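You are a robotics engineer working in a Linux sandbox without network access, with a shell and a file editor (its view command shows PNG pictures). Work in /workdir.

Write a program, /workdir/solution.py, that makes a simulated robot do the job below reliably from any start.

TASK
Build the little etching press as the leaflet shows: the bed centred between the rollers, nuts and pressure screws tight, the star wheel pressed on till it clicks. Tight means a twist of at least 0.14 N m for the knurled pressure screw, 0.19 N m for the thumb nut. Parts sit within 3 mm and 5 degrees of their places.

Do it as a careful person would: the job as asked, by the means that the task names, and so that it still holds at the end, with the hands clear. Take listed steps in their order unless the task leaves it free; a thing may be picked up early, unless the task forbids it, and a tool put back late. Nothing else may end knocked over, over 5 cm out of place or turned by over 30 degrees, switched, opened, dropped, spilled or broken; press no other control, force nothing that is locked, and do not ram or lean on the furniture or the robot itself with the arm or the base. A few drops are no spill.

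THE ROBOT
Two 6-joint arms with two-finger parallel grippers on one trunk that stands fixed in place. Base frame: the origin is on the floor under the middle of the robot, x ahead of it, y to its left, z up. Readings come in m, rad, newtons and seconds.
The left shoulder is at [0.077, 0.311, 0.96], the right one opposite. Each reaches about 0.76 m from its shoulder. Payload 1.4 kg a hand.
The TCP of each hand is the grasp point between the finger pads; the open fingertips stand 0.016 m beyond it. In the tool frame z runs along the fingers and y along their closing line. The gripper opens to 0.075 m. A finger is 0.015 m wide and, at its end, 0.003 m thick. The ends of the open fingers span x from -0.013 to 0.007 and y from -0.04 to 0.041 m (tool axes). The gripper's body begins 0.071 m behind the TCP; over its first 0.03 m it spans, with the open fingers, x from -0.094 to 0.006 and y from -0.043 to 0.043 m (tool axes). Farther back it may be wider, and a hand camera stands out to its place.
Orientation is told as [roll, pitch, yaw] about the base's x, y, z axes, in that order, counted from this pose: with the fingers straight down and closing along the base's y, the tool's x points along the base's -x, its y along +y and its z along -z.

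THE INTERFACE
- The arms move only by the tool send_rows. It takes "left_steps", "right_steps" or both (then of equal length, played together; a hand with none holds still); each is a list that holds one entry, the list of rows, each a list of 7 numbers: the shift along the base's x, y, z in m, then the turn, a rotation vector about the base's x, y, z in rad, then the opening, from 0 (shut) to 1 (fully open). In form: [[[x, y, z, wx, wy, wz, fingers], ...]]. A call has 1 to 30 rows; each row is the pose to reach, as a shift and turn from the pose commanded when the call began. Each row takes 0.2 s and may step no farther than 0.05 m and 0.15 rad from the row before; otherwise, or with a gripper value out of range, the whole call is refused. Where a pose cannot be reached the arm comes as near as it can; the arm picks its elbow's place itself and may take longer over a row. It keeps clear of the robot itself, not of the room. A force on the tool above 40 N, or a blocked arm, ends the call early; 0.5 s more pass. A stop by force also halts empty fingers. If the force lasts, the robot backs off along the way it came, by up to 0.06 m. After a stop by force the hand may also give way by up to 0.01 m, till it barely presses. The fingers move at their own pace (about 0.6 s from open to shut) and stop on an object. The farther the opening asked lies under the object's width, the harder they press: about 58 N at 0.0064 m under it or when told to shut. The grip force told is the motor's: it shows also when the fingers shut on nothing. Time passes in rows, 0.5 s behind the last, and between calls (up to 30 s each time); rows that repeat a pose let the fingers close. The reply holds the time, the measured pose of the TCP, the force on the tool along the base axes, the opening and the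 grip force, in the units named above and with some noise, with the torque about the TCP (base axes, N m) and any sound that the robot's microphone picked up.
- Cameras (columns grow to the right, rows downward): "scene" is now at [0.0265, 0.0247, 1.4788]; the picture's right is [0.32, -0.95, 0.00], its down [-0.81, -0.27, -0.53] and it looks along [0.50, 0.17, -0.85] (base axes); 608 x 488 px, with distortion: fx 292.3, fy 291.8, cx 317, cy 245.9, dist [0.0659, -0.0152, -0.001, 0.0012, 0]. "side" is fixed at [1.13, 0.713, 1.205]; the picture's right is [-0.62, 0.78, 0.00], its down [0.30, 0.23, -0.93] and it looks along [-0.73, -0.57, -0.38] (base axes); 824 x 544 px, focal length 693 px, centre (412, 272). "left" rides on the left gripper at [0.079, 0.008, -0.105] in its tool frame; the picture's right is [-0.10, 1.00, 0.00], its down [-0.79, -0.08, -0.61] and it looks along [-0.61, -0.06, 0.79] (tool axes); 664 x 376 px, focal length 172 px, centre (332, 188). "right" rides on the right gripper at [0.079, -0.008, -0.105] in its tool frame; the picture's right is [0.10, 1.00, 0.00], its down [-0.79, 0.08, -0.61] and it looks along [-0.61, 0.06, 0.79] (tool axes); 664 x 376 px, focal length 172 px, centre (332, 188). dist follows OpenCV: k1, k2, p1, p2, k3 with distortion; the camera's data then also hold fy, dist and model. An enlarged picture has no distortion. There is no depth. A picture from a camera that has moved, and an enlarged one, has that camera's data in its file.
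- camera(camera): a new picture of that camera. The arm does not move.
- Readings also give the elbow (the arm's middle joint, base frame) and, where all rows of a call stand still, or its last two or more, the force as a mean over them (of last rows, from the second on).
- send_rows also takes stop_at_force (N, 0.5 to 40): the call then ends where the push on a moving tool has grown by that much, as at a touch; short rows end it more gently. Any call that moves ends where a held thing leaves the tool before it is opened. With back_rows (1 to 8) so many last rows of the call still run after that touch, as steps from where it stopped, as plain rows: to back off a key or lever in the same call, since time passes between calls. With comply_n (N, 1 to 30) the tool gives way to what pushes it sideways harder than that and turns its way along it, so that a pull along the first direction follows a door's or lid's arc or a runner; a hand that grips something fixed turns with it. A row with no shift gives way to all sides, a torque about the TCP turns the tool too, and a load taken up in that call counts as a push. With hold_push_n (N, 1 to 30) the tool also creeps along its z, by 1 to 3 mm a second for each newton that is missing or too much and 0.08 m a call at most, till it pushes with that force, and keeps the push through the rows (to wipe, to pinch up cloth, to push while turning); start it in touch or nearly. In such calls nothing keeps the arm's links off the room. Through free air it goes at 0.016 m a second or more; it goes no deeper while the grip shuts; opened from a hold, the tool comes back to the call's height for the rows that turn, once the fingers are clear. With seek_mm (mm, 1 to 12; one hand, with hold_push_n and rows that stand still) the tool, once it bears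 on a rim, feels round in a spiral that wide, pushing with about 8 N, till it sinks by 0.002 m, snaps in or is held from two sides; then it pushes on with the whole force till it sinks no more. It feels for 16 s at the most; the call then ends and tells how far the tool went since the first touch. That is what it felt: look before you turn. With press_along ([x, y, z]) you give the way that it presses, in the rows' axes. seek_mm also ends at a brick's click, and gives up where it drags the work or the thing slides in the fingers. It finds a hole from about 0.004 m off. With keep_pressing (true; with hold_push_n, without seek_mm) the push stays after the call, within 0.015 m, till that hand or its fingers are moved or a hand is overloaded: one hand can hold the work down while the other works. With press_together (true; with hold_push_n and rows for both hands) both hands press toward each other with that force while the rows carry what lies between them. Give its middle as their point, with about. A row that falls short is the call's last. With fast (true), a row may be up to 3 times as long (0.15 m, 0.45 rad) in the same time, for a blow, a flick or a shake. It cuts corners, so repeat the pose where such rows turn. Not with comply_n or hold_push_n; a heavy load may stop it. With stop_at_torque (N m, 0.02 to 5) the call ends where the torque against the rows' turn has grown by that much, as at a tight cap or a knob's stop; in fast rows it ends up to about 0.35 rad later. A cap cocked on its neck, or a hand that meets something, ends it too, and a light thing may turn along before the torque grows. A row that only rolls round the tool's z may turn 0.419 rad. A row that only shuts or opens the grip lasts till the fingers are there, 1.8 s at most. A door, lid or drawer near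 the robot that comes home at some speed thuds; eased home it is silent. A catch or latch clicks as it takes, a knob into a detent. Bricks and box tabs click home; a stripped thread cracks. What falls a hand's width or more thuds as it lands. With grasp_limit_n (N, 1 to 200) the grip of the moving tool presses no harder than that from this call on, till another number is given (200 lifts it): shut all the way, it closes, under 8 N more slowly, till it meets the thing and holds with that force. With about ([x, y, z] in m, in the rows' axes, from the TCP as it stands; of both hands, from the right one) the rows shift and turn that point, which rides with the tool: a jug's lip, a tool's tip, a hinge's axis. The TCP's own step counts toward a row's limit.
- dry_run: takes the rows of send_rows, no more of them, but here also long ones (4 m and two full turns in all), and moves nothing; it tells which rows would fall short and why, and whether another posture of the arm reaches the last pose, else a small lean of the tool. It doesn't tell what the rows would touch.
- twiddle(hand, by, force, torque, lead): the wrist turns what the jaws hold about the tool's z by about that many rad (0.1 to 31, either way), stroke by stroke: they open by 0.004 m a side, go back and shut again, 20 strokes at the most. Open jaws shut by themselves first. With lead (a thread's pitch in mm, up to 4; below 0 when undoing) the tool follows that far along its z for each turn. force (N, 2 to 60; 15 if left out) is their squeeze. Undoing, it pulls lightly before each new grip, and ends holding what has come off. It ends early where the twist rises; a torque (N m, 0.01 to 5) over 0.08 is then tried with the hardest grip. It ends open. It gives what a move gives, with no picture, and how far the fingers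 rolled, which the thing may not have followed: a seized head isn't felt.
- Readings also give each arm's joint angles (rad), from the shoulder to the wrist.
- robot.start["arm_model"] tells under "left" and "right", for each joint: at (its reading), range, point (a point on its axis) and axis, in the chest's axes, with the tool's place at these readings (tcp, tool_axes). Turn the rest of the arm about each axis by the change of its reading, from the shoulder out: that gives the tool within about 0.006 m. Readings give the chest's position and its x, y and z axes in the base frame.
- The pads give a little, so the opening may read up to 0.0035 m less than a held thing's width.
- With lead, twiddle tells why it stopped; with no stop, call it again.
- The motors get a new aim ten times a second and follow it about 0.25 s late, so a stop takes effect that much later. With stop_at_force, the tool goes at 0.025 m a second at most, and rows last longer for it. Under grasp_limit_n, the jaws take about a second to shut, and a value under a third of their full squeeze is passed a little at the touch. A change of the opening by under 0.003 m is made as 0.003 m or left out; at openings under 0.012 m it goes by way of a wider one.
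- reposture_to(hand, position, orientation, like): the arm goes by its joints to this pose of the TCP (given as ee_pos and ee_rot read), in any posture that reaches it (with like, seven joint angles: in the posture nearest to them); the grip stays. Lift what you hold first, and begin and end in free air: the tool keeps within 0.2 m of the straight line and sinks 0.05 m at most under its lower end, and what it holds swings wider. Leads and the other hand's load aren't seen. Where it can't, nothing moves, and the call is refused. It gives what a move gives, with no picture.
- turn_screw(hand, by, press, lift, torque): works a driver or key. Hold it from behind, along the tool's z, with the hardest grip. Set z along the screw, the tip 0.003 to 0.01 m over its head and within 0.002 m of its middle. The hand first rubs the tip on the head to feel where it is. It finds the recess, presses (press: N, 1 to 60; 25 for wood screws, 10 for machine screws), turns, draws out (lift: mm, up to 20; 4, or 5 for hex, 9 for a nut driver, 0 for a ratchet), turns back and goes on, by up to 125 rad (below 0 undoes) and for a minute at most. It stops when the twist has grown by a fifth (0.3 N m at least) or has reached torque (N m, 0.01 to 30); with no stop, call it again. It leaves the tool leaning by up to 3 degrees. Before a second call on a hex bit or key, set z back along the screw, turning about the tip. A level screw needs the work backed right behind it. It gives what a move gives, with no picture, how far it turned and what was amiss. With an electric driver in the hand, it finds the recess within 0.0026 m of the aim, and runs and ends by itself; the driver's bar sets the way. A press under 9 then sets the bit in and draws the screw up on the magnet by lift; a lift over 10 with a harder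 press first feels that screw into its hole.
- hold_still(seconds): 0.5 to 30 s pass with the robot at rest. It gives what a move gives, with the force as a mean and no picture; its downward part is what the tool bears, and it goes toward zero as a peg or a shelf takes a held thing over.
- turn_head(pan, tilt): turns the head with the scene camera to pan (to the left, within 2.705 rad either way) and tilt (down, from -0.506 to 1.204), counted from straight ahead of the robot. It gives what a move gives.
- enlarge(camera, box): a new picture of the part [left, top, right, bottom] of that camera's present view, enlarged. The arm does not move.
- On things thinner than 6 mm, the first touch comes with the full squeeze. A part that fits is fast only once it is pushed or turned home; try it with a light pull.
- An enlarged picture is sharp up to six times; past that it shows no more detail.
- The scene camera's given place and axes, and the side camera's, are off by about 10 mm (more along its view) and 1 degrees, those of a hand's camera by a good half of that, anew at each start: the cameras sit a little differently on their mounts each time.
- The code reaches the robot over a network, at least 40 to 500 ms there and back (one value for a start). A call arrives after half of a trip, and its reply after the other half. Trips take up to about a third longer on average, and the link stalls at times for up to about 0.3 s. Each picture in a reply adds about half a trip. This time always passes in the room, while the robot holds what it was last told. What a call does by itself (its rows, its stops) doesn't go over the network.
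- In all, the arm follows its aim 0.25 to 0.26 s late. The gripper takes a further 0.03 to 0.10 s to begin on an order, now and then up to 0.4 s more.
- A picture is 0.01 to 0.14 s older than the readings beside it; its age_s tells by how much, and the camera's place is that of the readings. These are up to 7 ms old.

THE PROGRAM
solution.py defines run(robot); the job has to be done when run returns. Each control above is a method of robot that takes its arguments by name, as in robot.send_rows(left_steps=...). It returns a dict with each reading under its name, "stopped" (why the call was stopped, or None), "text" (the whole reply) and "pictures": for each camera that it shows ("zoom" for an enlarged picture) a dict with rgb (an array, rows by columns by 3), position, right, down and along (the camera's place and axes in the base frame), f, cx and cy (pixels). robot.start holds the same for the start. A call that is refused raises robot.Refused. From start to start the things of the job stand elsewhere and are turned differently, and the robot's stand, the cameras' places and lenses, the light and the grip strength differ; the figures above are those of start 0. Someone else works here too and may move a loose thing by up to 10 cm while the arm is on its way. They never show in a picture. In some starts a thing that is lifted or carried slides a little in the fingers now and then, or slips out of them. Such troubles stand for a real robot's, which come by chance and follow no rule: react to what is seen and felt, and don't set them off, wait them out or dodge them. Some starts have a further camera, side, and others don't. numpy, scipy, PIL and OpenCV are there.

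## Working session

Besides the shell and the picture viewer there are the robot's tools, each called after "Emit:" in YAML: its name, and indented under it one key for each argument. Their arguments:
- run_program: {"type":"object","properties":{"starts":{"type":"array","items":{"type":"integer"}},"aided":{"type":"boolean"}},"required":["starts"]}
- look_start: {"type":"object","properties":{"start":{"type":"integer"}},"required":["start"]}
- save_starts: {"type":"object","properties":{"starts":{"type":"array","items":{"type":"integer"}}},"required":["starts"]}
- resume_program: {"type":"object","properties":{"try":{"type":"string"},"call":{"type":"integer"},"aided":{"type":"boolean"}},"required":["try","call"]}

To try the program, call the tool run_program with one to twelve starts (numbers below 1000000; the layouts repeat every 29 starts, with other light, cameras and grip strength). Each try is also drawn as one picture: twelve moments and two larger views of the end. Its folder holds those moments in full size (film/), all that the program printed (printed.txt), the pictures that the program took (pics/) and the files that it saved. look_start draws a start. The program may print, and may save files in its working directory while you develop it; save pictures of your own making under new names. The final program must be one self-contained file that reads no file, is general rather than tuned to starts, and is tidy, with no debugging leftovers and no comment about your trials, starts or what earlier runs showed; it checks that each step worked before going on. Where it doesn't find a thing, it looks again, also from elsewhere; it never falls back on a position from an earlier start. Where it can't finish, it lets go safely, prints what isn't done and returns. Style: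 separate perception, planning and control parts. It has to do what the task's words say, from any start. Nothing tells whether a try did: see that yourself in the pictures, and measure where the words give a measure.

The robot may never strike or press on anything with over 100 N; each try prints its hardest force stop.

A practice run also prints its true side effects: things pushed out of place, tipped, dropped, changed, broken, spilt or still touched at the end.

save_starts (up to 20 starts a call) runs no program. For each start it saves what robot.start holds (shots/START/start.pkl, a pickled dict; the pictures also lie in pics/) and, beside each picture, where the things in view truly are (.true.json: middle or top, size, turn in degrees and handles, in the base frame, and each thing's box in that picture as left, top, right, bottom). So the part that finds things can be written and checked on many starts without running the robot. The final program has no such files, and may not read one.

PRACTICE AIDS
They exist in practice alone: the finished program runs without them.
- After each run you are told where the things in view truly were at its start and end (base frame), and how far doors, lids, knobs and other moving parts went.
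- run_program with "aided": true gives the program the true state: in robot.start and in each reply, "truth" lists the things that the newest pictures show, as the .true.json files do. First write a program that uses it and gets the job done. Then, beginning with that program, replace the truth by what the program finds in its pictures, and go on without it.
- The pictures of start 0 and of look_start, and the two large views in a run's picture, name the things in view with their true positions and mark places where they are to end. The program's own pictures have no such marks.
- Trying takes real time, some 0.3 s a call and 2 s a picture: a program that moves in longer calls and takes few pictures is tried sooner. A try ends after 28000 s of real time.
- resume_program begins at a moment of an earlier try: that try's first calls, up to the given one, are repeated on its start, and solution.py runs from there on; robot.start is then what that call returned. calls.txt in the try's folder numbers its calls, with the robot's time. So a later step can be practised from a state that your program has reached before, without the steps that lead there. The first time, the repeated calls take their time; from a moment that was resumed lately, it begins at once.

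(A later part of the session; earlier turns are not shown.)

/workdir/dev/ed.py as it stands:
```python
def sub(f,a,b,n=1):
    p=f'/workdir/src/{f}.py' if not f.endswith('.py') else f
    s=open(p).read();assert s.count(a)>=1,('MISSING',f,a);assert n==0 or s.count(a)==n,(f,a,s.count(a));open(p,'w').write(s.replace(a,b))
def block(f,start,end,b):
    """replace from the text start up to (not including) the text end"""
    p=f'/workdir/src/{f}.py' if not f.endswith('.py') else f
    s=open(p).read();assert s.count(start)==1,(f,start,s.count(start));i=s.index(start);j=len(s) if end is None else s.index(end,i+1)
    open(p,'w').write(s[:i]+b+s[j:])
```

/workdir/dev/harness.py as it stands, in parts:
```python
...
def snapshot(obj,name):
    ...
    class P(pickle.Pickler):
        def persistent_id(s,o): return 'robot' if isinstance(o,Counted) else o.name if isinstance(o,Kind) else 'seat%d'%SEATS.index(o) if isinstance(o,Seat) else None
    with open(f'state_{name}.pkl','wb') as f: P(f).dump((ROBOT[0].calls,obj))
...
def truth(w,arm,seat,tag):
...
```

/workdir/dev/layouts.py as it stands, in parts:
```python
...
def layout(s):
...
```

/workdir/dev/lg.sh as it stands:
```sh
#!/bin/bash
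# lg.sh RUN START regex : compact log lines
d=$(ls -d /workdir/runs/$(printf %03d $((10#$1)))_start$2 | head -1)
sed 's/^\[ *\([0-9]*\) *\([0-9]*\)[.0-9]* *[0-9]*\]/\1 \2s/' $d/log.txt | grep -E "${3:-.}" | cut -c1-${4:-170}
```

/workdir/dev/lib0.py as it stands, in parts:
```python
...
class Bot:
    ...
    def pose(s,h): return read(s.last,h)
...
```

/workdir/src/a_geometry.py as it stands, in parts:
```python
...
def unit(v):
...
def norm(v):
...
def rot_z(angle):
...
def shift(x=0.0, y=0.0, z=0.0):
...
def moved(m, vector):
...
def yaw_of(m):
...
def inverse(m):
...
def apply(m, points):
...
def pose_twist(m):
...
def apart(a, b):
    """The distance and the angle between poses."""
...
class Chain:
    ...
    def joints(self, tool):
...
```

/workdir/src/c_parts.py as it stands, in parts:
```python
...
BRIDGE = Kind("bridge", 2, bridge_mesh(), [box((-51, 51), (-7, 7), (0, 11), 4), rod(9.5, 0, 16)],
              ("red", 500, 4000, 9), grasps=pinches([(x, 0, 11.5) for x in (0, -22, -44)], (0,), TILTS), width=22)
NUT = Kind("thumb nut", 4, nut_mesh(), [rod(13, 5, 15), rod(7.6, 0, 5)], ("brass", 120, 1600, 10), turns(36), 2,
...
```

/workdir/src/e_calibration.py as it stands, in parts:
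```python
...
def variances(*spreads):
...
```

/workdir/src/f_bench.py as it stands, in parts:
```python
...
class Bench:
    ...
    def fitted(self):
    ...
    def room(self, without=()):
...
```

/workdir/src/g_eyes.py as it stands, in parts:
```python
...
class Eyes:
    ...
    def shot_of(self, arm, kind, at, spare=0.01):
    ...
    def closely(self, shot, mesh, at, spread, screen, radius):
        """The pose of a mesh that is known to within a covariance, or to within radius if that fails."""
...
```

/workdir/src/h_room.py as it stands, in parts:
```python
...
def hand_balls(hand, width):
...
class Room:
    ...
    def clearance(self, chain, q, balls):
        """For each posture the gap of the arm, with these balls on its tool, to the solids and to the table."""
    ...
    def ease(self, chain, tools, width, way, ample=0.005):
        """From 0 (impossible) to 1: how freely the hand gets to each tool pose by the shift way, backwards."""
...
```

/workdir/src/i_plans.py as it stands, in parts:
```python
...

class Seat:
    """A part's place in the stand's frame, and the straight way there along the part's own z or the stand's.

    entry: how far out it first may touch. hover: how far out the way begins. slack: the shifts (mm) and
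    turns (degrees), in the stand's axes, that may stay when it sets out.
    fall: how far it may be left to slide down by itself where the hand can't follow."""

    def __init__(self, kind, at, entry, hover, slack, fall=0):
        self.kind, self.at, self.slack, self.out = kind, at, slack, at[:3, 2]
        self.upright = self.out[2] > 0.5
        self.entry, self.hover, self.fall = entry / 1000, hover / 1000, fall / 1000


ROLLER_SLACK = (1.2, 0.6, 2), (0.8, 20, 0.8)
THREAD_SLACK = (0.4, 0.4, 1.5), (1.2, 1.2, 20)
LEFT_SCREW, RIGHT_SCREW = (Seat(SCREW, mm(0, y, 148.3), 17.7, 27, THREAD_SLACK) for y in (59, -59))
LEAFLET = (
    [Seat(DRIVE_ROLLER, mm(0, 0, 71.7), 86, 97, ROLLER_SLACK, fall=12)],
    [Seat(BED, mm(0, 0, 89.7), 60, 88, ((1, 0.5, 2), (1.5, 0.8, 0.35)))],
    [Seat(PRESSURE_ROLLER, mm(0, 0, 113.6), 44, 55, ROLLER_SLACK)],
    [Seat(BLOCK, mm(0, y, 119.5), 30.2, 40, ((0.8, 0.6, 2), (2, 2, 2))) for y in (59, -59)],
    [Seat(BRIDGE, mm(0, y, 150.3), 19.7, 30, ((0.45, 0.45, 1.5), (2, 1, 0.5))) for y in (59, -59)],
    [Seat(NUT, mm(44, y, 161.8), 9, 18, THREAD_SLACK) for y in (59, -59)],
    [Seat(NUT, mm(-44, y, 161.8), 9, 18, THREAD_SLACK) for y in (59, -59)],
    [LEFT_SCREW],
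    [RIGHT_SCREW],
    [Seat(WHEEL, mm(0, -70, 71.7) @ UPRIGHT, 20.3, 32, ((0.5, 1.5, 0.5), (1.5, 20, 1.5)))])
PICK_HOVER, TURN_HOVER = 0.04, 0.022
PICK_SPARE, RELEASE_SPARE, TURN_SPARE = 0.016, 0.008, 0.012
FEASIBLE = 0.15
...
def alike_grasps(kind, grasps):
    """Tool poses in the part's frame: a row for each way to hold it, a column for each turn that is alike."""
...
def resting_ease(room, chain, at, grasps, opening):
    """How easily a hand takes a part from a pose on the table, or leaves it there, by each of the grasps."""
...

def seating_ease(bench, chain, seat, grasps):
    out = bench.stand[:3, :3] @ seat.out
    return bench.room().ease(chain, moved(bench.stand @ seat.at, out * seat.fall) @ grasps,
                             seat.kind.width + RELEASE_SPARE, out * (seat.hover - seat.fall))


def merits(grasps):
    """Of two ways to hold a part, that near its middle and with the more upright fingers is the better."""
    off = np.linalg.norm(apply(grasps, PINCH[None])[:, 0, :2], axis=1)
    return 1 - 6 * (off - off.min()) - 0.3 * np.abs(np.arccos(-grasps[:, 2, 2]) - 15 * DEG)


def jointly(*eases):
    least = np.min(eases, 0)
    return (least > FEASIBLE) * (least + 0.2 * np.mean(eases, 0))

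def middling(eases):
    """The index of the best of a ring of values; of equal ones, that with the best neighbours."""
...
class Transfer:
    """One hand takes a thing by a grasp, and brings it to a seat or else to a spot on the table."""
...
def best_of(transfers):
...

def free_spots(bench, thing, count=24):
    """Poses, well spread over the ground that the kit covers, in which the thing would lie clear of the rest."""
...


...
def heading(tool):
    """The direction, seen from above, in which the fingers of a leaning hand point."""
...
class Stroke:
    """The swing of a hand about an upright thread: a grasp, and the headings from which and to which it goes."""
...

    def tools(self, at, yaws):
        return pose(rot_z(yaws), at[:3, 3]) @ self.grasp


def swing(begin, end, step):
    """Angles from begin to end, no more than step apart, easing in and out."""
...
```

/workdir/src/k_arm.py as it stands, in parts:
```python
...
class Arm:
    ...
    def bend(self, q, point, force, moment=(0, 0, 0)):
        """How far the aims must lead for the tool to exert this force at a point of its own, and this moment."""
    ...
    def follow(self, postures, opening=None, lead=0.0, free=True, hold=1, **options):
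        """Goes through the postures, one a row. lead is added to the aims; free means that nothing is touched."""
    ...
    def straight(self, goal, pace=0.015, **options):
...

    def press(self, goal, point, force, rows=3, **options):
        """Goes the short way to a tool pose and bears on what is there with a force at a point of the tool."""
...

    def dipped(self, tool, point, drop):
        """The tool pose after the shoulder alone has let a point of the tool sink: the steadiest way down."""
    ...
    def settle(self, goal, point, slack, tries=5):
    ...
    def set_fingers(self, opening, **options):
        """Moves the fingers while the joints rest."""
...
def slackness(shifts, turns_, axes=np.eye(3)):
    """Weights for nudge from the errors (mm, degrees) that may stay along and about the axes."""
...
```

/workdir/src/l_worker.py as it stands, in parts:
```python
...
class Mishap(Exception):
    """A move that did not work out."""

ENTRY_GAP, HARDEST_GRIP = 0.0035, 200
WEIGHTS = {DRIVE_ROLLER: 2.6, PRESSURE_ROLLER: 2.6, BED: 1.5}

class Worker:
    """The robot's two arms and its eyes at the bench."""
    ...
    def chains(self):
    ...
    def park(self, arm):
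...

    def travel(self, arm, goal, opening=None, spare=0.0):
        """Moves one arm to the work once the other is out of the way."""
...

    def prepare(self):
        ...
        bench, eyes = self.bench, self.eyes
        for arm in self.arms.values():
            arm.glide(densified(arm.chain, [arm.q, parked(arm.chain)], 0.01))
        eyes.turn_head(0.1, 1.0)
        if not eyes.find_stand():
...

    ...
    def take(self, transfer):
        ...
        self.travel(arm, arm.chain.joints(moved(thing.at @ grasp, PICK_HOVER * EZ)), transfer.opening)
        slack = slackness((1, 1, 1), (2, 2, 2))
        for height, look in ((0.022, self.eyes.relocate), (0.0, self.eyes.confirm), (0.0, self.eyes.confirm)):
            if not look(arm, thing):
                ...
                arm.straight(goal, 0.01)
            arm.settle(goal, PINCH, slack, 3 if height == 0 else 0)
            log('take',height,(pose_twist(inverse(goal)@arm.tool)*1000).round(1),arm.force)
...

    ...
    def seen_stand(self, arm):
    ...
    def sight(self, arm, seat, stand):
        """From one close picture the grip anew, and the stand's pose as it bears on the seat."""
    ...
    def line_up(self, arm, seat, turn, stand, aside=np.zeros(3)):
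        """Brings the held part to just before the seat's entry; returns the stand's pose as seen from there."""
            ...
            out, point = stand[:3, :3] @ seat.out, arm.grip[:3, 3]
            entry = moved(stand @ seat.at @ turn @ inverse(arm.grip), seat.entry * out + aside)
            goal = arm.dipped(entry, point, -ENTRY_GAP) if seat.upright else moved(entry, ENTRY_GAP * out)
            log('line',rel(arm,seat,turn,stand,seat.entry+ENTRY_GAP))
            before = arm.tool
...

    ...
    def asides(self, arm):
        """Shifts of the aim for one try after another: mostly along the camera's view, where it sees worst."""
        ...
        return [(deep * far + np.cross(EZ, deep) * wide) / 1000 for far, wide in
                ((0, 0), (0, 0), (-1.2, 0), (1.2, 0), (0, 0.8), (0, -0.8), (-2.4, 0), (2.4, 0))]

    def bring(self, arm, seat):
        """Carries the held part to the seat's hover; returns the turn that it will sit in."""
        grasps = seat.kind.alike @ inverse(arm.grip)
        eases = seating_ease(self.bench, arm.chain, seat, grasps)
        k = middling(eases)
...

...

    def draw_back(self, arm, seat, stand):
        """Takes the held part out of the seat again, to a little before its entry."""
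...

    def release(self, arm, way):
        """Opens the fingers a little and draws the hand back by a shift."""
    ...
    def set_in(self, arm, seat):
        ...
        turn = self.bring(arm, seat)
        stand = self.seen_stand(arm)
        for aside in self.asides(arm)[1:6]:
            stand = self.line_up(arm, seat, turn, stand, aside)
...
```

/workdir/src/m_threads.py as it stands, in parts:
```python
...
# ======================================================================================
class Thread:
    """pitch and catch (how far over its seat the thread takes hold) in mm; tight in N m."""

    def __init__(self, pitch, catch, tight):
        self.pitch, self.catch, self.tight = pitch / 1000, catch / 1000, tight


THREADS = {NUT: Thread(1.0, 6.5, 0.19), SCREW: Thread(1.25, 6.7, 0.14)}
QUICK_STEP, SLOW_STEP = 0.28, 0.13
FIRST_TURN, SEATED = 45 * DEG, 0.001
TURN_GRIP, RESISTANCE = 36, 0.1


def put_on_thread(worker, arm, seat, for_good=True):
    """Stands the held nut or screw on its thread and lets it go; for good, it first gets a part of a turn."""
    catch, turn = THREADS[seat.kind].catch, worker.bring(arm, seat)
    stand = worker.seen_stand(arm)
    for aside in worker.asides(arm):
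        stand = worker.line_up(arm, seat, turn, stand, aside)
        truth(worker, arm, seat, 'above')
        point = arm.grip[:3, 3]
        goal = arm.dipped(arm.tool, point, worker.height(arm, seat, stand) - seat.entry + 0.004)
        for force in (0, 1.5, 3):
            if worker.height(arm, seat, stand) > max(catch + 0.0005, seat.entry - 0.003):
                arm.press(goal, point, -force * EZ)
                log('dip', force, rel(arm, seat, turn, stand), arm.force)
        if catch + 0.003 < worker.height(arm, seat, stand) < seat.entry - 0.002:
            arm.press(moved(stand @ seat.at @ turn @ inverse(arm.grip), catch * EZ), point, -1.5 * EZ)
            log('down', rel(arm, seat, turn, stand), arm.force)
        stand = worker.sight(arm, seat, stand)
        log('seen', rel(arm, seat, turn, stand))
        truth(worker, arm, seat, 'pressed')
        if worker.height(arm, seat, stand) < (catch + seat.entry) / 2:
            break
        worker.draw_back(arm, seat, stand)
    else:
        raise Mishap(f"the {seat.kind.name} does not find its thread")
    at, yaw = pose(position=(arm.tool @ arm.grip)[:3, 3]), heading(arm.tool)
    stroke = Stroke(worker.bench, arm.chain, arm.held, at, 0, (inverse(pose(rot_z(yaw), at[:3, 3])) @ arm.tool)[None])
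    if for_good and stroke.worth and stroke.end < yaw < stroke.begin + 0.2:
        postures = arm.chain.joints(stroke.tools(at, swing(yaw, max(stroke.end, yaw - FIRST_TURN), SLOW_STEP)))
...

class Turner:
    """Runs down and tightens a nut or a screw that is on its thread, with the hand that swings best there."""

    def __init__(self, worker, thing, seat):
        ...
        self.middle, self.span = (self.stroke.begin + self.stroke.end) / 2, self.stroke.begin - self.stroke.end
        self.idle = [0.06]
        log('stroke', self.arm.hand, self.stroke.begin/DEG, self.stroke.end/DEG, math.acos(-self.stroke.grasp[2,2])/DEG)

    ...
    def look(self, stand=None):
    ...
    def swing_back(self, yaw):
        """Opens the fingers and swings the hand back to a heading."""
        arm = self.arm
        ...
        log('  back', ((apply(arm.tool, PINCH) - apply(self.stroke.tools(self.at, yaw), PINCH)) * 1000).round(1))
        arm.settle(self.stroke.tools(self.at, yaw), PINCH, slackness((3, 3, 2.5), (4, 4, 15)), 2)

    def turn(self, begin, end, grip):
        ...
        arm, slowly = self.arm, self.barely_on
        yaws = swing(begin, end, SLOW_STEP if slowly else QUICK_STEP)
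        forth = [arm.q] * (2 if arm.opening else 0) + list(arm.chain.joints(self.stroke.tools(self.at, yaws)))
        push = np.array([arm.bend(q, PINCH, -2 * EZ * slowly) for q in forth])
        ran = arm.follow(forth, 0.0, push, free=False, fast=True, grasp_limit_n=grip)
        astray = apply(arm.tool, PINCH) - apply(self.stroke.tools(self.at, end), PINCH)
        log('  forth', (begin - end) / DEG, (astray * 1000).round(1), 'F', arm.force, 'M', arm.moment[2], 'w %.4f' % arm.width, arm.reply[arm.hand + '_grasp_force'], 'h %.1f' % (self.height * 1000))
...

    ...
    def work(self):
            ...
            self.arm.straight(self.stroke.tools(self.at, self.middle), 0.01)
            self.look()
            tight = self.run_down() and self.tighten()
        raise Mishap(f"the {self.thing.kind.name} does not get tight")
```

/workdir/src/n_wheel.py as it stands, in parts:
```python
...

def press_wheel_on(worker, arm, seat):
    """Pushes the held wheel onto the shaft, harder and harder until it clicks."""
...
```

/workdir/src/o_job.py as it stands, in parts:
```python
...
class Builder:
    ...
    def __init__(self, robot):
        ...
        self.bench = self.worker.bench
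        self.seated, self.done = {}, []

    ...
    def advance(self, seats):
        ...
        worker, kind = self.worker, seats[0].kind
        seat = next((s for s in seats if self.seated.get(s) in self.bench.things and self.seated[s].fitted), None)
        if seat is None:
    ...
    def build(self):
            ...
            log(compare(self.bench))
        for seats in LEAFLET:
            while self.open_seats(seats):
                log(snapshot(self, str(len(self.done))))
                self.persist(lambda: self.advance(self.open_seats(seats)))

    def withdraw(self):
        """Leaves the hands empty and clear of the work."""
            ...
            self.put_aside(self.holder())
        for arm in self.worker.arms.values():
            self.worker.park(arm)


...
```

```bash
cd /workdir/dev; python - <<'E'
from ed import *
block('i_plans','class Seat:','PICK_HOVER, TURN_HOVER','''class Seat:
    """A part's place in the stand's frame, and the straight way there along the part's own z.

    way: how far out (mm) that way begins, where the part may first touch, and where the fit gets close.
    slack: the shifts (mm) and turns (degrees), in the stand's axes, that may stay when it sets out.
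    fall: how far it may be left to slide down by itself where the hand can't follow."""

    def __init__(self, kind, at, way, slack, fall=0):
        self.kind, self.at, self.slack, self.out = kind, at, slack, at[:3, 2]
        self.upright = self.out[2] > 0.5
        self.hover, self.entry, self.throat, self.fall = np.r_[way, fall] / 1000


ROLLER_SLACK = (0.7, 0.6, 2), (0.8, 20, 0.6)
THREAD_SLACK = (0.4, 0.4, 1.5), (1.2, 1.2, 20)
BED_SEAT = Seat(BED, mm(0, 0, 89.7), (88, 60, 59), ((1, 0.5, 2), (1.5, 0.8, 0.35)))
LEFT_SCREW, RIGHT_SCREW = (Seat(SCREW, mm(0, y, 148.3), (27, 17.7, 17), THREAD_SLACK) for y in (59, -59))
LEAFLET = (
    [Seat(DRIVE_ROLLER, mm(0, 0, 71.7), (97, 86, 77), ROLLER_SLACK, fall=12)],
    [BED_SEAT],
    [Seat(PRESSURE_ROLLER, mm(0, 0, 113.6), (55, 44, 35), ROLLER_SLACK)],
    [Seat(BLOCK, mm(0, y, 119.5), (40, 30.2, 24.5), ((0.6, 0.6, 2), (2, 2, 2))) for y in (59, -59)],
    [Seat(BRIDGE, mm(0, y, 150.3), (32, 19.7, 19), ((0.45, 0.45, 1.5), (2, 1, 0.5))) for y in (59, -59)],
    [Seat(NUT, mm(44, y, 161.8), (20, 9, 8), THREAD_SLACK) for y in (59, -59)],
    [Seat(NUT, mm(-44, y, 161.8), (20, 9, 8), THREAD_SLACK) for y in (59, -59)],
    [LEFT_SCREW],
    [RIGHT_SCREW],
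    [Seat(WHEEL, mm(0, -70, 71.7) @ UPRIGHT, (32, 20.3, 19.5), ((0.5, 1.5, 0.5), (1.5, 20, 1.5)))])
''')
sub('i_plans','''def seating_ease(bench, chain, seat, grasps):
    out = bench.stand[:3, :3] @ seat.out
    return bench.room().ease(chain, moved(bench.stand @ seat.at, out * seat.fall) @ grasps,
                             seat.kind.width + RELEASE_SPARE, out * (seat.hover - seat.fall))
''','''def seating_ease(bench, chain, seat, grasps):
    out = bench.stand[:3, :3] @ seat.out
    return bench.room().ease(chain, moved(bench.stand @ seat.at, out * seat.fall) @ grasps,
                             seat.kind.width + RELEASE_SPARE, out * (seat.hover - seat.fall))


def seating_turn(bench, chain, seat, grip):
    """Of the turns in which a held part may sit the easiest; for a nut or a screw, with room to turn it on."""
    kind = seat.kind
    eases = seating_ease(bench, chain, seat, kind.alike @ inverse(grip))
    if kind in (NUT, SCREW):
        eases = eases * (1 + np.min([np.roll(eases, k) for k in range(1, 5)], 0))
    log('bring ease', float(eases.max()))
    return kind.alike[middling(eases)]
''')
sub('i_plans','''def free_spots(''','''def regrasp(bench, chains, thing, at):
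    """The easiest way to take hold of a fitted part that is at a pose, or None."""
    kind, options = thing.kind, []
    grasps = alike_grasps(kind, kind.grasps)
    for hand, chain in chains.items():
        take = resting_ease(bench.room([thing]), chain, at, grasps, kind.width + PICK_SPARE)
        worth = jointly(take.max(1)) * merits(kind.grasps)
        k = worth.argmax()
        options.append(Transfer(worth[k], hand, thing, grasps[k, middling(take[k])]))
    return best_of(options)


def free_spots(''')
sub('c_parts','for x in (0, -22, -44)], (0,), TILTS), width=22)','for x in (0, -22, -44)], (0,), TILTS[:-1]), width=22)')

sub('l_worker','''ENTRY_GAP, HARDEST_GRIP = 0.0035, 200
''','''ENTRY_GAP, SUNK, HARDEST_GRIP = 0.0035, 0.0035, 200
LEANS = (0, -0.6, 0.6, -1, 1)
SEATED_PLAY = variances([0.002] * 3, [0.02] * 3)
''')
sub('l_worker','''            entry = moved(stand @ seat.at @ turn @ inverse(arm.grip), seat.entry * out + aside)
            goal = arm.dipped(entry, point, -ENTRY_GAP) if seat.upright else moved(entry, ENTRY_GAP * out)
''','''            throat = moved(stand @ seat.at @ turn @ inverse(arm.grip), seat.throat * out + aside)
            before_it = seat.entry + ENTRY_GAP - seat.throat
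            goal = arm.dipped(throat, point, -before_it) if seat.upright else moved(throat, before_it * out)
''')
block('l_worker','''        grasps = seat.kind.alike @ inverse(arm.grip)
        eases = seating''','    def draw_back','''        stand, turn = self.bench.stand, seating_turn(self.bench, arm.chain, seat, arm.grip)
        goal = moved(stand @ seat.at @ turn @ inverse(arm.grip), stand[:3, :3] @ seat.out * seat.hover)
        self.travel(arm, arm.chain.joints(goal))
        return turn

    def coax(self, arm, seat, stand, height):
        """Bears on the held part, straight down and to either side; tells whether it sank below a height."""
        for lean in LEANS:
            if self.height(arm, seat, stand) > height:
                push = 3 * (lean * stand[:3, 0] - EZ)
                arm.press(moved(arm.tool, 0.0006 * push), arm.grip[:3, 3], push)
                log('coax', lean, self.height(arm, seat, stand) * 1000, arm.force)
        return self.height(arm, seat, stand) <= height

    def lower(self, arm, seat, turn, stand):
        """Lowers the held part in stages; tells whether it got as far as the hand can take it."""
        home, point = stand @ seat.at @ turn @ inverse(arm.grip), arm.grip[:3, 3]
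        heights = np.arange(0, seat.fall + 0.004, 0.002)
        gaps_, _ = self.bench.room().clearance(arm.chain, arm.chain.joints(moved(home, heights[:, None] * EZ)),
                                               hand_balls(arm.hand, arm.width + RELEASE_SPARE))
        last = max(heights[gaps_ < 0.001] + 0.002, default=0) if seat.fall else 0
        drop = self.height(arm, seat, stand) - seat.throat + SUNK + 0.002
        arm.press(arm.dipped(arm.tool, point, drop), point, np.zeros(3), 4)
        log('dip',rel(arm,seat,turn,stand),arm.force)
        if not self.coax(arm, seat, stand, seat.throat - SUNK):
            return False
        for height in list(np.arange(seat.throat - 0.014, last + 0.008, -0.03)) + [last + 0.003]:
            arm.straight(moved(home, height * EZ), 0.005, free=False, stop_at_force=10)
            log('lower',height,rel(arm,seat,turn,stand),arm.force)
            if not self.coax(arm, seat, stand, min(height + 0.008, seat.throat - SUNK - 0.004)):
                return False
        if seat.kind is BED:
            arm.settle(arm.dipped(home, point, -0.003), point, slackness(*seat.slack, stand), 3)
            arm.press(arm.dipped(arm.tool, point, self.height(arm, seat, stand) + 0.001), point, np.zeros(3))
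            log('bed',rel(arm,seat,turn,stand),arm.force)
        for force in (0, 2, 4):
            if self.height(arm, seat, stand) > last + 0.001:
                arm.press(moved(home, last * EZ), point, -force * EZ)
                log('press',force,rel(arm,seat,turn,stand),arm.force)
        x, y, z = apply(inverse(stand @ seat.at), apply(arm.tool, point))
        return z < max(last, seat.fall) + 0.006 and math.hypot(x, y) < 0.007 and arm.width > seat.kind.width - 0.005

''')
block('l_worker','''        stand = self.seen_stand(arm)
        shot = self.eyes.shot_of(arm, seat.kind, stand @ seat.at)''',None,'''        self.true_up(arm, thing, seat)

    def survey(self, arm, thing, seat):
        """Where a camera sees a fitted part and its seat; one that doesn't show counts as where it was felt."""
        home = self.seen_stand(arm) @ seat.at
        shot = self.eyes.shot_of(arm, thing.kind, home)
        screen = shot.screen(self.bench, thing.kind, home, [thing])
        at = self.eyes.closely(shot, thing.kind.mesh, home, SEATED_PLAY, screen, 0.012)
        log('seated', None if at is None else (pose_twist(inverse(home) @ at) * 1000).round(1))
        return home if at is None else pose(home[:3, :3], at[:3, 3]), home

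    def true_up(self, arm, thing, seat):
        """While a part is seen to be off its seat, takes hold of it again and moves it there."""
        limits = [0.0016 if thing.kind is BED else 0.0035, 0.0035, 0.003]
        for _ in range(5):
            at, home = self.survey(arm, thing, seat)
            if (np.abs(apply(inverse(home), at[:3, 3])) < limits).all():
                return
            transfer = regrasp(self.bench, self.chains, thing, at)
            if transfer is None:
                break
            arm = self.arms[transfer.hand]
            self.travel(arm, arm.chain.joints(moved(at @ transfer.grasp, PICK_HOVER * EZ)), transfer.opening)
            at, home = self.survey(arm, thing, seat)
            arm.straight(at @ transfer.grasp, 0.01)
            arm.settle(at @ transfer.grasp, PINCH, PICK_SLACK)
            arm.set_fingers(0.0, grasp_limit_n=HARDEST_GRIP)
            for force in (0, 1, 2, 4, 6):
                at, home = self.survey(arm, thing, seat)
                way = home[:3, :3] @ (apply(inverse(home), at[:3, 3]) * ([-1, 0, 0] if thing.kind is BED else -1))
                if norm(way) < 0.5 * limits[0]:
                    break
                arm.press(moved(arm.tool, way), PINCH, force * unit(way))
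            arm.follow([arm.q], free=False, hold=0)
            arm.set_fingers(transfer.opening)
            arm.straight(moved(arm.tool, PICK_HOVER * EZ), 0.012)
        raise Mishap(f"the {thing.kind.name} does not sit true")
''')
sub('l_worker','''        slack = slackness((1, 1, 1), (2, 2, 2))
''','')
sub('l_worker','arm.settle(goal, PINCH, slack, 3 if height == 0 else 0)','arm.settle(goal, PINCH, PICK_SLACK, 4 if height == 0 else 0)')
sub('l_worker','WEIGHTS = {','PICK_SLACK = slackness((1, 1, 1), (2, 2, 2))\nWEIGHTS = {')

block('m_threads','class Thread:','class Turner','''class Thread:
    """In mm the pitch, how far over its seat the thread takes hold, and from where on it surely hasn't; tight in N m."""

    def __init__(self, pitch, catch, amiss, tight):
        self.pitch, self.catch, self.amiss, self.tight = pitch / 1000, catch / 1000, amiss / 1000, tight


THREADS = {NUT: Thread(1.0, 6.2, 6.8, 0.19), SCREW: Thread(1.25, 6.7, 10, 0.14)}
QUICK_STEP, TURN_STEP, SLOW_STEP = 0.28, 0.2, 0.13
FIRST_TURN, HOLDING_TURN, SEATED = 45 * DEG, 20 * DEG, 0.001
TURN_GRIP, RESISTANCE = 36, 0.1


def dip_onto_thread(worker, arm, seat, turn, stand):
    """Lets the held nut or screw down from just over its thread, and bears on it lightly."""
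    catch, point = THREADS[seat.kind].catch, arm.grip[:3, 3]
    goal = arm.dipped(arm.tool, point, worker.height(arm, seat, stand) - seat.entry + 0.004)
    for force in (0, 1.5, 3):
        if worker.height(arm, seat, stand) > max(catch, seat.entry - 0.003):
            arm.press(goal, point, -force * EZ)
            log('dip', force, rel(arm, seat, turn, stand), arm.force)
    if catch + 0.003 < worker.height(arm, seat, stand) < seat.entry - 0.002:
        arm.press(moved(stand @ seat.at @ turn @ inverse(arm.grip), catch * EZ), point, -1.5 * EZ)
        log('down', rel(arm, seat, turn, stand), arm.force)


def start_thread(worker, arm):
    """Gives the held part a part of a turn where there is room; tells whether it then stands a light pull."""
    point, yaw = arm.grip[:3, 3], heading(arm.tool)
    at = pose(position=apply(arm.tool, point))
    stroke = Stroke(worker.bench, arm.chain, arm.held, at, 0, (inverse(pose(rot_z(yaw), at[:3, 3])) @ arm.tool)[None])
    if not (stroke.worth and stroke.end < yaw < stroke.begin + 0.2):
        return True
    postures = arm.chain.joints(stroke.tools(at, swing(yaw, max(stroke.end, yaw - FIRST_TURN), SLOW_STEP)))
    arm.follow(postures, lead=np.array([arm.bend(q, point, -3 * EZ) for q in postures]), free=False)
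    if yaw - stroke.end < HOLDING_TURN:
        return True
    arm.press(moved(arm.tool, 0.004 * EZ), point, 3 * EZ)
    log('first turn', (yaw - stroke.end) / DEG, 'rise', (apply(arm.tool, point)[2] - at[2, 3]) * 1000, arm.force)
    return apply(arm.tool, point)[2] - at[2, 3] < 0.005


def put_on_thread(worker, arm, seat, for_good=True):
    """Stands the held nut or screw on its thread and lets it go; for good, it first gets a part of a turn."""
    thread, turn = THREADS[seat.kind], worker.bring(arm, seat)
    stand = worker.seen_stand(arm)
    for aside in worker.asides(arm):
        stand = worker.line_up(arm, seat, turn, stand, aside)
        dip_onto_thread(worker, arm, seat, turn, stand)
        stand = worker.sight(arm, seat, stand)
        log('seen', rel(arm, seat, turn, stand))
        truth(worker, arm, seat, 'pressed')
        if worker.height(arm, seat, stand) < thread.amiss and (not for_good or start_thread(worker, arm)):
            break
        worker.draw_back(arm, seat, stand)
    else:
        raise Mishap(f"the {seat.kind.name} does not find its thread")
    thing = worker.release(arm, TURN_HOVER * EZ)
    thing.at, thing.fitted = moved(seat.at if for_good else stand @ seat.at, thread.catch * EZ), for_good
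    truth(worker, arm, seat, 'released')


''')
sub('m_threads','''        self.idle = [0.06]
''','''        self.idle, self.deeper = [0.06], 0.0
''')
sub('m_threads','''        arm.settle(self.stroke.tools(self.at, yaw), PINCH, slackness((3, 3, 2.5), (4, 4, 15)), 2)
''','''        self.look()
        arm.settle(self.stroke.tools(self.at, yaw), PINCH, slackness((3, 3, 2.5), (4, 4, 15)), 2)
        self.deeper = (apply(arm.tool, PINCH) - self.at[:3, 3]) @ rot_z(yaw)[:, 0]
''')
sub('m_threads','''"""Opens the fingers and swings the hand back to a heading."""''','''"""Opens the fingers, swings the hand back to a heading and notes how deep the part lies between them."""''')
sub('m_threads','''        yaws = swing(begin, end, SLOW_STEP if slowly else QUICK_STEP)
        forth = [arm.q] * (2 if arm.opening else 0) + list(arm.chain.joints(self.stroke.tools(self.at, yaws)))
''','''        tools = self.stroke.tools(self.at, swing(begin, end, SLOW_STEP if slowly else TURN_STEP), self.deeper)
        forth = [arm.q] * (3 if arm.opening else 0) + list(arm.chain.joints(tools))
''')
sub('m_threads','apply(self.stroke.tools(self.at, end), PINCH)','apply(tools[-1], PINCH)')
sub('m_threads','''            self.look()
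            tight =''','''            tight =''')
sub('i_plans','''    def tools(self, at, yaws):
        return pose(rot_z(yaws), at[:3, 3]) @ self.grasp''','''    def tools(self, at, yaws, deeper=0.0):
        return pose(rot_z(yaws), at[:3, 3]) @ shift(deeper) @ self.grasp''')
sub('l_worker','''((0, 0), (0, 0), (-1.2, 0), (1.2, 0), (0, 0.8), (0, -0.8), (-2.4, 0), (2.4, 0))''','''((0, 0), (0, 0), (0, 0), (-0.9, 0), (0.9, 0), (0, 0.7), (0, -0.7), (-1.8, 0), (1.8, 0))''')
sub('l_worker','self.asides(arm)[1:6]','self.asides(arm)[1:]')

block('n_wheel','def press_wheel_on',None,'''def push_wheel(arm, other, home, brace_tool, out):
    """Pushes harder and harder, with the other hand taking up the force; tells whether the wheel clicked."""
    point, clicked = arm.grip[:3, 3], clicks(arm)
    for force in WHEEL_PUSHES:
        if brace_tool is not None and force > STAND_FRICTION:
            other.press(brace_tool, FINGERTIP, (force - STAND_FRICTION) * out)
        ran = arm.press(home, point, -force * out, 4, hold=2)
        log('push', force, (pose_twist(inverse(home @ arm.grip) @ arm.tool @ arm.grip) * 1000).round(1), arm.force, other.force, arm.heard)
        clicked = clicked or clicks(arm) or clicks(other)
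        if clicked or not ran:
            break
    arm.press(home, point, -STAND_FRICTION * out)
    if brace_tool is not None:
        other.press(brace_tool, FINGERTIP, np.zeros(3))
    arm.press(home, point, np.zeros(3))
    return clicked


def press_wheel_on(worker, arm, seat):
    """Pushes the held wheel onto the shaft until it clicks."""
    other = next(a for a in worker.arms.values() if a is not arm)
    turn = worker.bring(arm, seat)
    brace_tool = lean_on_stand(worker, other)
    out = worker.bench.stand[:3, :3] @ seat.out
    try:
        stand = enter_wheel(worker, arm, seat, turn)
        for _ in range(3):
            if push_wheel(arm, other, stand @ seat.at @ turn @ inverse(arm.grip), brace_tool, out):
                break
            stand = worker.sight(arm, seat, worker.seen_stand(arm))
        else:
            if worker.height(arm, seat, stand) > 0.002:
                worker.draw_back(arm, seat, stand)
                raise Mishap("the star wheel does not click")
            print("the star wheel is seen to be home, but no click was heard")
    finally:
        if brace_tool is not None:
            other.straight(moved(brace_tool, -0.035 * out), 0.012)
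    thing = worker.release(arm, 0.035 * out)
    thing.at, thing.fitted = seat.at, True
    truth(worker, arm, seat, 'released')
''')

block('o_job','''        seat = next((s for s in seats if self.seated''','    def persist','''        seat = next((seat for seat in seats if self.bench.occupant(seat)), None)
        if seat is None:
            arm, seat = self.fetch(seats)
            fit = put_on_thread if kind in THREADS else press_wheel_on if kind is WHEEL else Worker.set_in
            fit(worker, arm, seat)
        elif kind not in THREADS:
            worker.true_up(None, self.bench.occupant(seat), seat)
        if kind in THREADS:
            Turner(worker, self.bench.occupant(seat), seat).work()
        self.done.append(seat)
        log('DONE', kind.name, seat.at[:2, 3] * 1000)

    def centre_bed(self):
        self.worker.park_both()
        self.worker.true_up(None, self.bench.occupant(BED_SEAT), BED_SEAT)

''')
sub('o_job','self.seated, self.done = {}, []','self.done = []')
sub('o_job','''        for seats in LEAFLET:
            while self.open''','''        for seats in LEAFLET:
            if LEFT_SCREW in self.open_seats(seats):
                self.persist(self.centre_bed)
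            while self.open''')
sub('o_job','''self.advance(self.open_seats(seats)))
''','''self.advance(self.open_seats(seats)))
        self.persist(self.centre_bed)
''')
sub('o_job','''        for arm in self.worker.arms.values():
            self.worker.park(arm)
''','''        self.worker.park_both()
''')
sub('l_worker','''    def travel(''','''    def park_both(self):
        for arm in self.arms.values():
            self.park(arm)

    def travel(''')
sub('l_worker','''        for arm in self.arms.values():
            self.park(arm)
        if eyes.follow''','''        self.park_both()
        if eyes.follow''')
sub('f_bench','''    def press(self''','''    def occupant(self, seat):
        return next((t for t in self.fitted() if t.kind is seat.kind and apart(t.at, seat.at)[0] < 0.02), None)

    def press(self''')
E
echo "released pressed stop9" > flags.txt
```

```text
(no output)
```

Emit:
resume_program:
  try: "035_start0"
  call: 596
  aided: true

```text
start 0: the program ran to its end; ended at 1174 s after 116 calls; force stops 0; side effects: none; picture: runs/038_start0/film.png
truly, at the start (base frame, m): press stand middle [0.424, 0.134, 0.825], turned 95.0 degrees; long drive roller middle [0.345, 0.425, 0.765], turned 6.0 degrees; short pressure roller middle [0.422, 0.432, 0.765], turned 167.0 degrees; press bed middle [0.495, 0.295, 0.751], turned -90.0 degrees; bearing block middle [0.317, -0.131, 0.754], turned -45.0 degrees; bridge middle [0.649, 0.407, 0.748], turned -15.0 degrees; bearing block middle [0.497, -0.239, 0.754], turned -16.0 degrees; bridge middle [0.523, 0.562, 0.748], turned 83.0 degrees; knurled pressure screw middle [0.611, -0.204, 0.768], turned -98.0 degrees; thumb nut middle [0.388, -0.128, 0.747], turned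 -110.0 degrees; thumb nut middle [0.37, -0.072, 0.747], turned -68.0 degrees; knurled pressure screw middle [0.603, -0.263, 0.768], turned -98.0 degrees; thumb nut middle [0.426, -0.184, 0.747], turned -81.0 degrees; thumb nut middle [0.439, -0.259, 0.747], turned -118.0 degrees; star wheel middle [0.511, -0.046, 0.754], turned -39.0 degrees; roller cradle middle [0.384, 0.435, 0.747], turned -94.0 degrees
truly, at the end (base frame, m): press stand middle [0.423, 0.134, 0.825], turned 95.0 degrees; long drive roller middle [0.425, 0.122, 0.812], turned 5.0 degrees; short pressure roller middle [0.423, 0.133, 0.854], turned -175.0 degrees; press bed middle [0.424, 0.133, 0.841], turned -85.0 degrees; bearing block middle [0.418, 0.193, 0.874], turned -85.0 degrees; bridge middle [0.429, 0.074, 0.898], turned -85.0 degrees; bearing block middle [0.429, 0.075, 0.874], turned -85.0 degrees; bridge middle [0.419, 0.193, 0.898], turned 96.0 degrees; knurled pressure screw middle [0.611, -0.204, 0.768], turned -98.0 degrees; thumb nut middle [0.462, 0.197, 0.909], turned -68.0 degrees; thumb nut middle [0.691, 0.257, 0.753], turned -69.0 degrees; knurled pressure screw middle [0.603, -0.263, 0.768], turned -98.0 degrees; thumb nut middle [0.472, 0.079, 0.909], turned -59.0 degrees; thumb nut middle [0.439, -0.259, 0.747], turned -118.0 degrees; star wheel middle [0.511, -0.046, 0.754], turned -39.0 degrees; roller cradle middle [0.383, 0.435, 0.747], turned -94.0 degrees
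```

```bash
cd /workdir/dev; ./lg.sh 38 0 "seen|first turn|TRUTH|Error|MOVED press st|forth|MISHAP|DONE|height" 110 | sed 's/, /,/g; s/^[0-9]* [0-9]*s //; s/ w 0.*h / h /; s/\.000//' | head -48
```

```text
MOVED press stand [423.0,134.0,825.0,95.0]
seen [0.3,0.2,5.6,-5.5,5.5,21.0]
TRUTH pressed [([0.472,0.079,0.915],-51.0,0)] F [2.1,1.7,-0.2] M [-0.04,0.05,0.01] w 0.0240 5
first turn 28.902 rise 1.510 [-0.5,0.2,-3.1]
TRUTH released [([0.472,0.079,0.915],-80.0,0)] F [-1.4,-1.0,-1.7] M [-0.01,-0.01,0.04] w 0.0
height [0.7,0.6,5.8]
  forth 120 [-2.3,2.2,-3.5] F [-1.7,-3.2,0.8] M 0.060 h 5.8
  forth 120 [-1.9,1.8,-0.4] F [-1.6,-3.7,-0.5] M 0.080 h 5.4
  forth 120 [-1.8,1.7,0.5] F [-1.7,-3.2,-0.3] M 0.040 h 5.1
  forth 120 [-2.1,1.8,-0.5] F [-1.7,-3.8,0.2] M 0.030 h 4.8
  forth 120 [-2.1,2.2,-0.3] F [-2.4,-3.5,-0.2] M 0.050 h 4.4
  forth 120 [-2.0,1.8,-0.7] F [-2.1,-1.8,0.3] M 0.030 h 4.1
  forth 120 [-1.7,1.8,-2.1] F [-1.9,-4.1,-0.5] M 0.060 h 3.8
  forth 120 [-1.8,2.0,0.6] F [-1.5,-1.3,0.0] M 0.020 h 3.4
  forth 120 [-1.4,1.5,0.8] F [-2.6,-3.3,-0.4] M 0.050 h 3.1
  forth 120 [-1.5,1.8,0.5] F [-2.1,-3.4,-0.4] M 0.050 h 2.8
  forth 120 [-1.3,1.4,-0.7] F [-2.3,-3.8,0.5] M 0.100 h 2.4
  forth 120 [-1.9,2.2,-1.2] F [-2.1,-3.9,-0.5] M 0.070 h 2.1
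  forth 120 [-2.3,1.8,-0.9] F [-2.7,-3.8,0.6] M 0.060 h 1.8
  forth 120 [-1.7,1.6,0.2] F [-2.9,-3.7,0.3] M 0.070 h 1.4
  forth 120 [-2.2,1.6,-1.2] F [-3.1,-3.3,0.2] M 0.080 h 1.1
  forth 120 [-1.9,1.9,-2.6] F [-3.1,-3.1,0.5] M 0.050 h 0.8
  forth 30 [0.1,3.8,2.7] F [0.8,1.7,0.4] M 0.070 h 0.4
  forth 30 [0.4,4.2,3.2] F [2.3,2.4,-0.7] M 0.040 h 0.3
  forth 30 [-1.0,4.2,1.1] F [-1.7,-2.3,-0.1] M 0.050 h 0.3
  forth 30 [-2.2,2.0,0.7] F [-2.2,-3.8,-0.6] M 0.030 h 0.2
  forth 30 [0.2,4.1,3.4] F [2.5,2.1,-1.1] M 0.040 h 0.1
  forth 30 [0.8,4.7,3.6] F [0.8,1.0,-0.9] M 0.020 h 0.0
  forth 30 [-0.0,3.9,1.4] F [-1.5,-2.2,-1.1] M 0.080 h 0.0
  forth 30 [-2.0,2.3,0.9] F [-3.3,-4.0,0.5] M 0.270 h 0.0
  forth 3.274 [-1.3,2.3,0.8] F [0.3,0.6,-0.8] M 0.050 h 0.0
  forth 3.274 [-1.3,2.3,0.8] F [2.3,1.3,0.7] M 0.260 h 0.0
  forth 3.274 [-1.3,2.7,0.8] F [3.4,1.0,-1.4] M 0.340 h 0.0
height [0.2,0.8,0.2]
DONE thumb nut [44.0,-59.0]
```

```bash
cd /workdir/dev; cat p4.py; (OMP_NUM_THREADS=1 python p4.py $(seq 0 14) > /tmp/pa.txt 2>&1 &  OMP_NUM_THREADS=1 python p4.py $(seq 15 28) > /tmp/pb.txt 2>&1; wait); cat /tmp/pa.txt /tmp/pb.txt | cut -c1-330 | head -3; cat /tmp/pa.txt /tmp/pb.txt | grep -c FAIL
```

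```text
from layouts import *;import time,sys
class Cal0:
    def stand(s): return s.S
def bench_of(s):
    c=Cal0();b=Bench(c)
    for k,m in layout(s):
        if k is STAND: c.S=m
        else: b.things.append(Thing(k,m))
    b.note_ground();return b
CH={h:Chain(h) for h in HANDS}
if __name__=='__main__':
  for s in map(int,sys.argv[1:]):
    b=bench_of(s);line=[]
    for g in LEAFLET:
        seats=list(g);k=g[0].kind
        while seats and b.loose(k):
            t=direct_transfer(b,CH,seats)
            if not t:
                t0=time.time();t=staging_transfer(b,CH,seats)
                if t:
                    line.append(f'{k.name[-6:]} {t.hand[0]}{"*"*t.makeshift} {t.worth:.2f} ({t.spot[0,3]:.2f},{t.spot[1,3]:.2f}) {time.time()-t0:.0f}s');t.thing.at=t.spot;t=direct_transfer(b,CH,seats)
            if t: th,seat=t.thing,t.seat
            else: th,seat=b.loose(k)[0],seats[0];line.append('FAIL '+k.name)
            th.at,th.fitted=seat.at,True;seats.remove(seat)
    print(s,' | '.join(line),flush=True)
0 bridge l* 0.66 (0.52,0.42) 3s
1 roller l 1.28 (0.46,0.48) 11s
2 bridge l* 0.58 (0.58,0.32) 3s
3
```

```bash
cd /workdir/dev; cat /tmp/pa.txt /tmp/pb.txt | sed 's/ ([-0-9.,]*)//g; s/ [0-9]*s//g' | tr '\n' ';'; python - <<'E'
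from p4 import *
for s in (5,21,22):
    print(s,[(k.name[-6:],(m[:2,3]).round(3).tolist(),round(yaw_of(m)/DEG)) for k,m in layout(s) if k in (STAND,BRIDGE,BLOCK,BED)])
E
```

```text
0 bridge l* 0.66;1 roller l 1.28;2 bridge l* 0.58;3 ;4 bridge l* 0.49;5  block r* 0.23 | FAIL bridge | mb nut r 1.13 | crew r 0.83;6 ;7  block r 0.74;8 roller l 1.26;9  block r 0.67 | bridge l* 0.18;10 bridge l* 0.63;11 bridge l* 0.63 | bridge l* 0.37;12 ;13 bridge l* 0.43 | crew r 0.87;14 bridge l* 0.60 | bridge l* 0.40;15  block l* 0.42;16 bridge l* 0.52;17 bridge l* 0.25 | bridge l* 0.20;18 bridge l* 0.47;19 roller l 1.26 | bridge l* 0.60;20 roller l 1.27 |  block r* 0.42 | bridge l* 0.63;21 FAIL bridge;22 FAIL bearing block;23 roller l 1.29 |  block r* 0.35 | bridge l* 0.51;24 ;25 bridge l* 0.41 | mb nut r 1.12;26  block r 0.65;27 ;28 roller l 1.26 | bridge l* 0.64;5 [('stand', [0.544, 0.152], 2), ('bed', [0.542, 0.292], 2), (' block', [0.378, -0.008], 130), ('bridge', [0.358, 0.377], 108), (' block', [0.683, -0.039], 53), ('bridge', [0.686, 0.204], 91)]
21 [('stand', [0.548, 0.043], 4), ('bed', [0.543, 0.19], 4), (' block', [0.495, -0.411], -25), ('bridge', [0.535, 0.517], -135), (' block', [0.394, 0.137], 127), ('bridge', [0.728, 0.064], -100)]
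22 [('stand', [0.497, 0.091], 6), ('bed', [0.472, 0.26], 0), (' block', [0.651, 0.092], -172), ('bridge', [0.595, 0.369], 29), (' block', [0.331, 0.161], -106), ('bridge', [0.664, 0.29], 7)]
```

```bash
cd /workdir/dev; echo "released" > flags.txt
```

```text
(no output)
```

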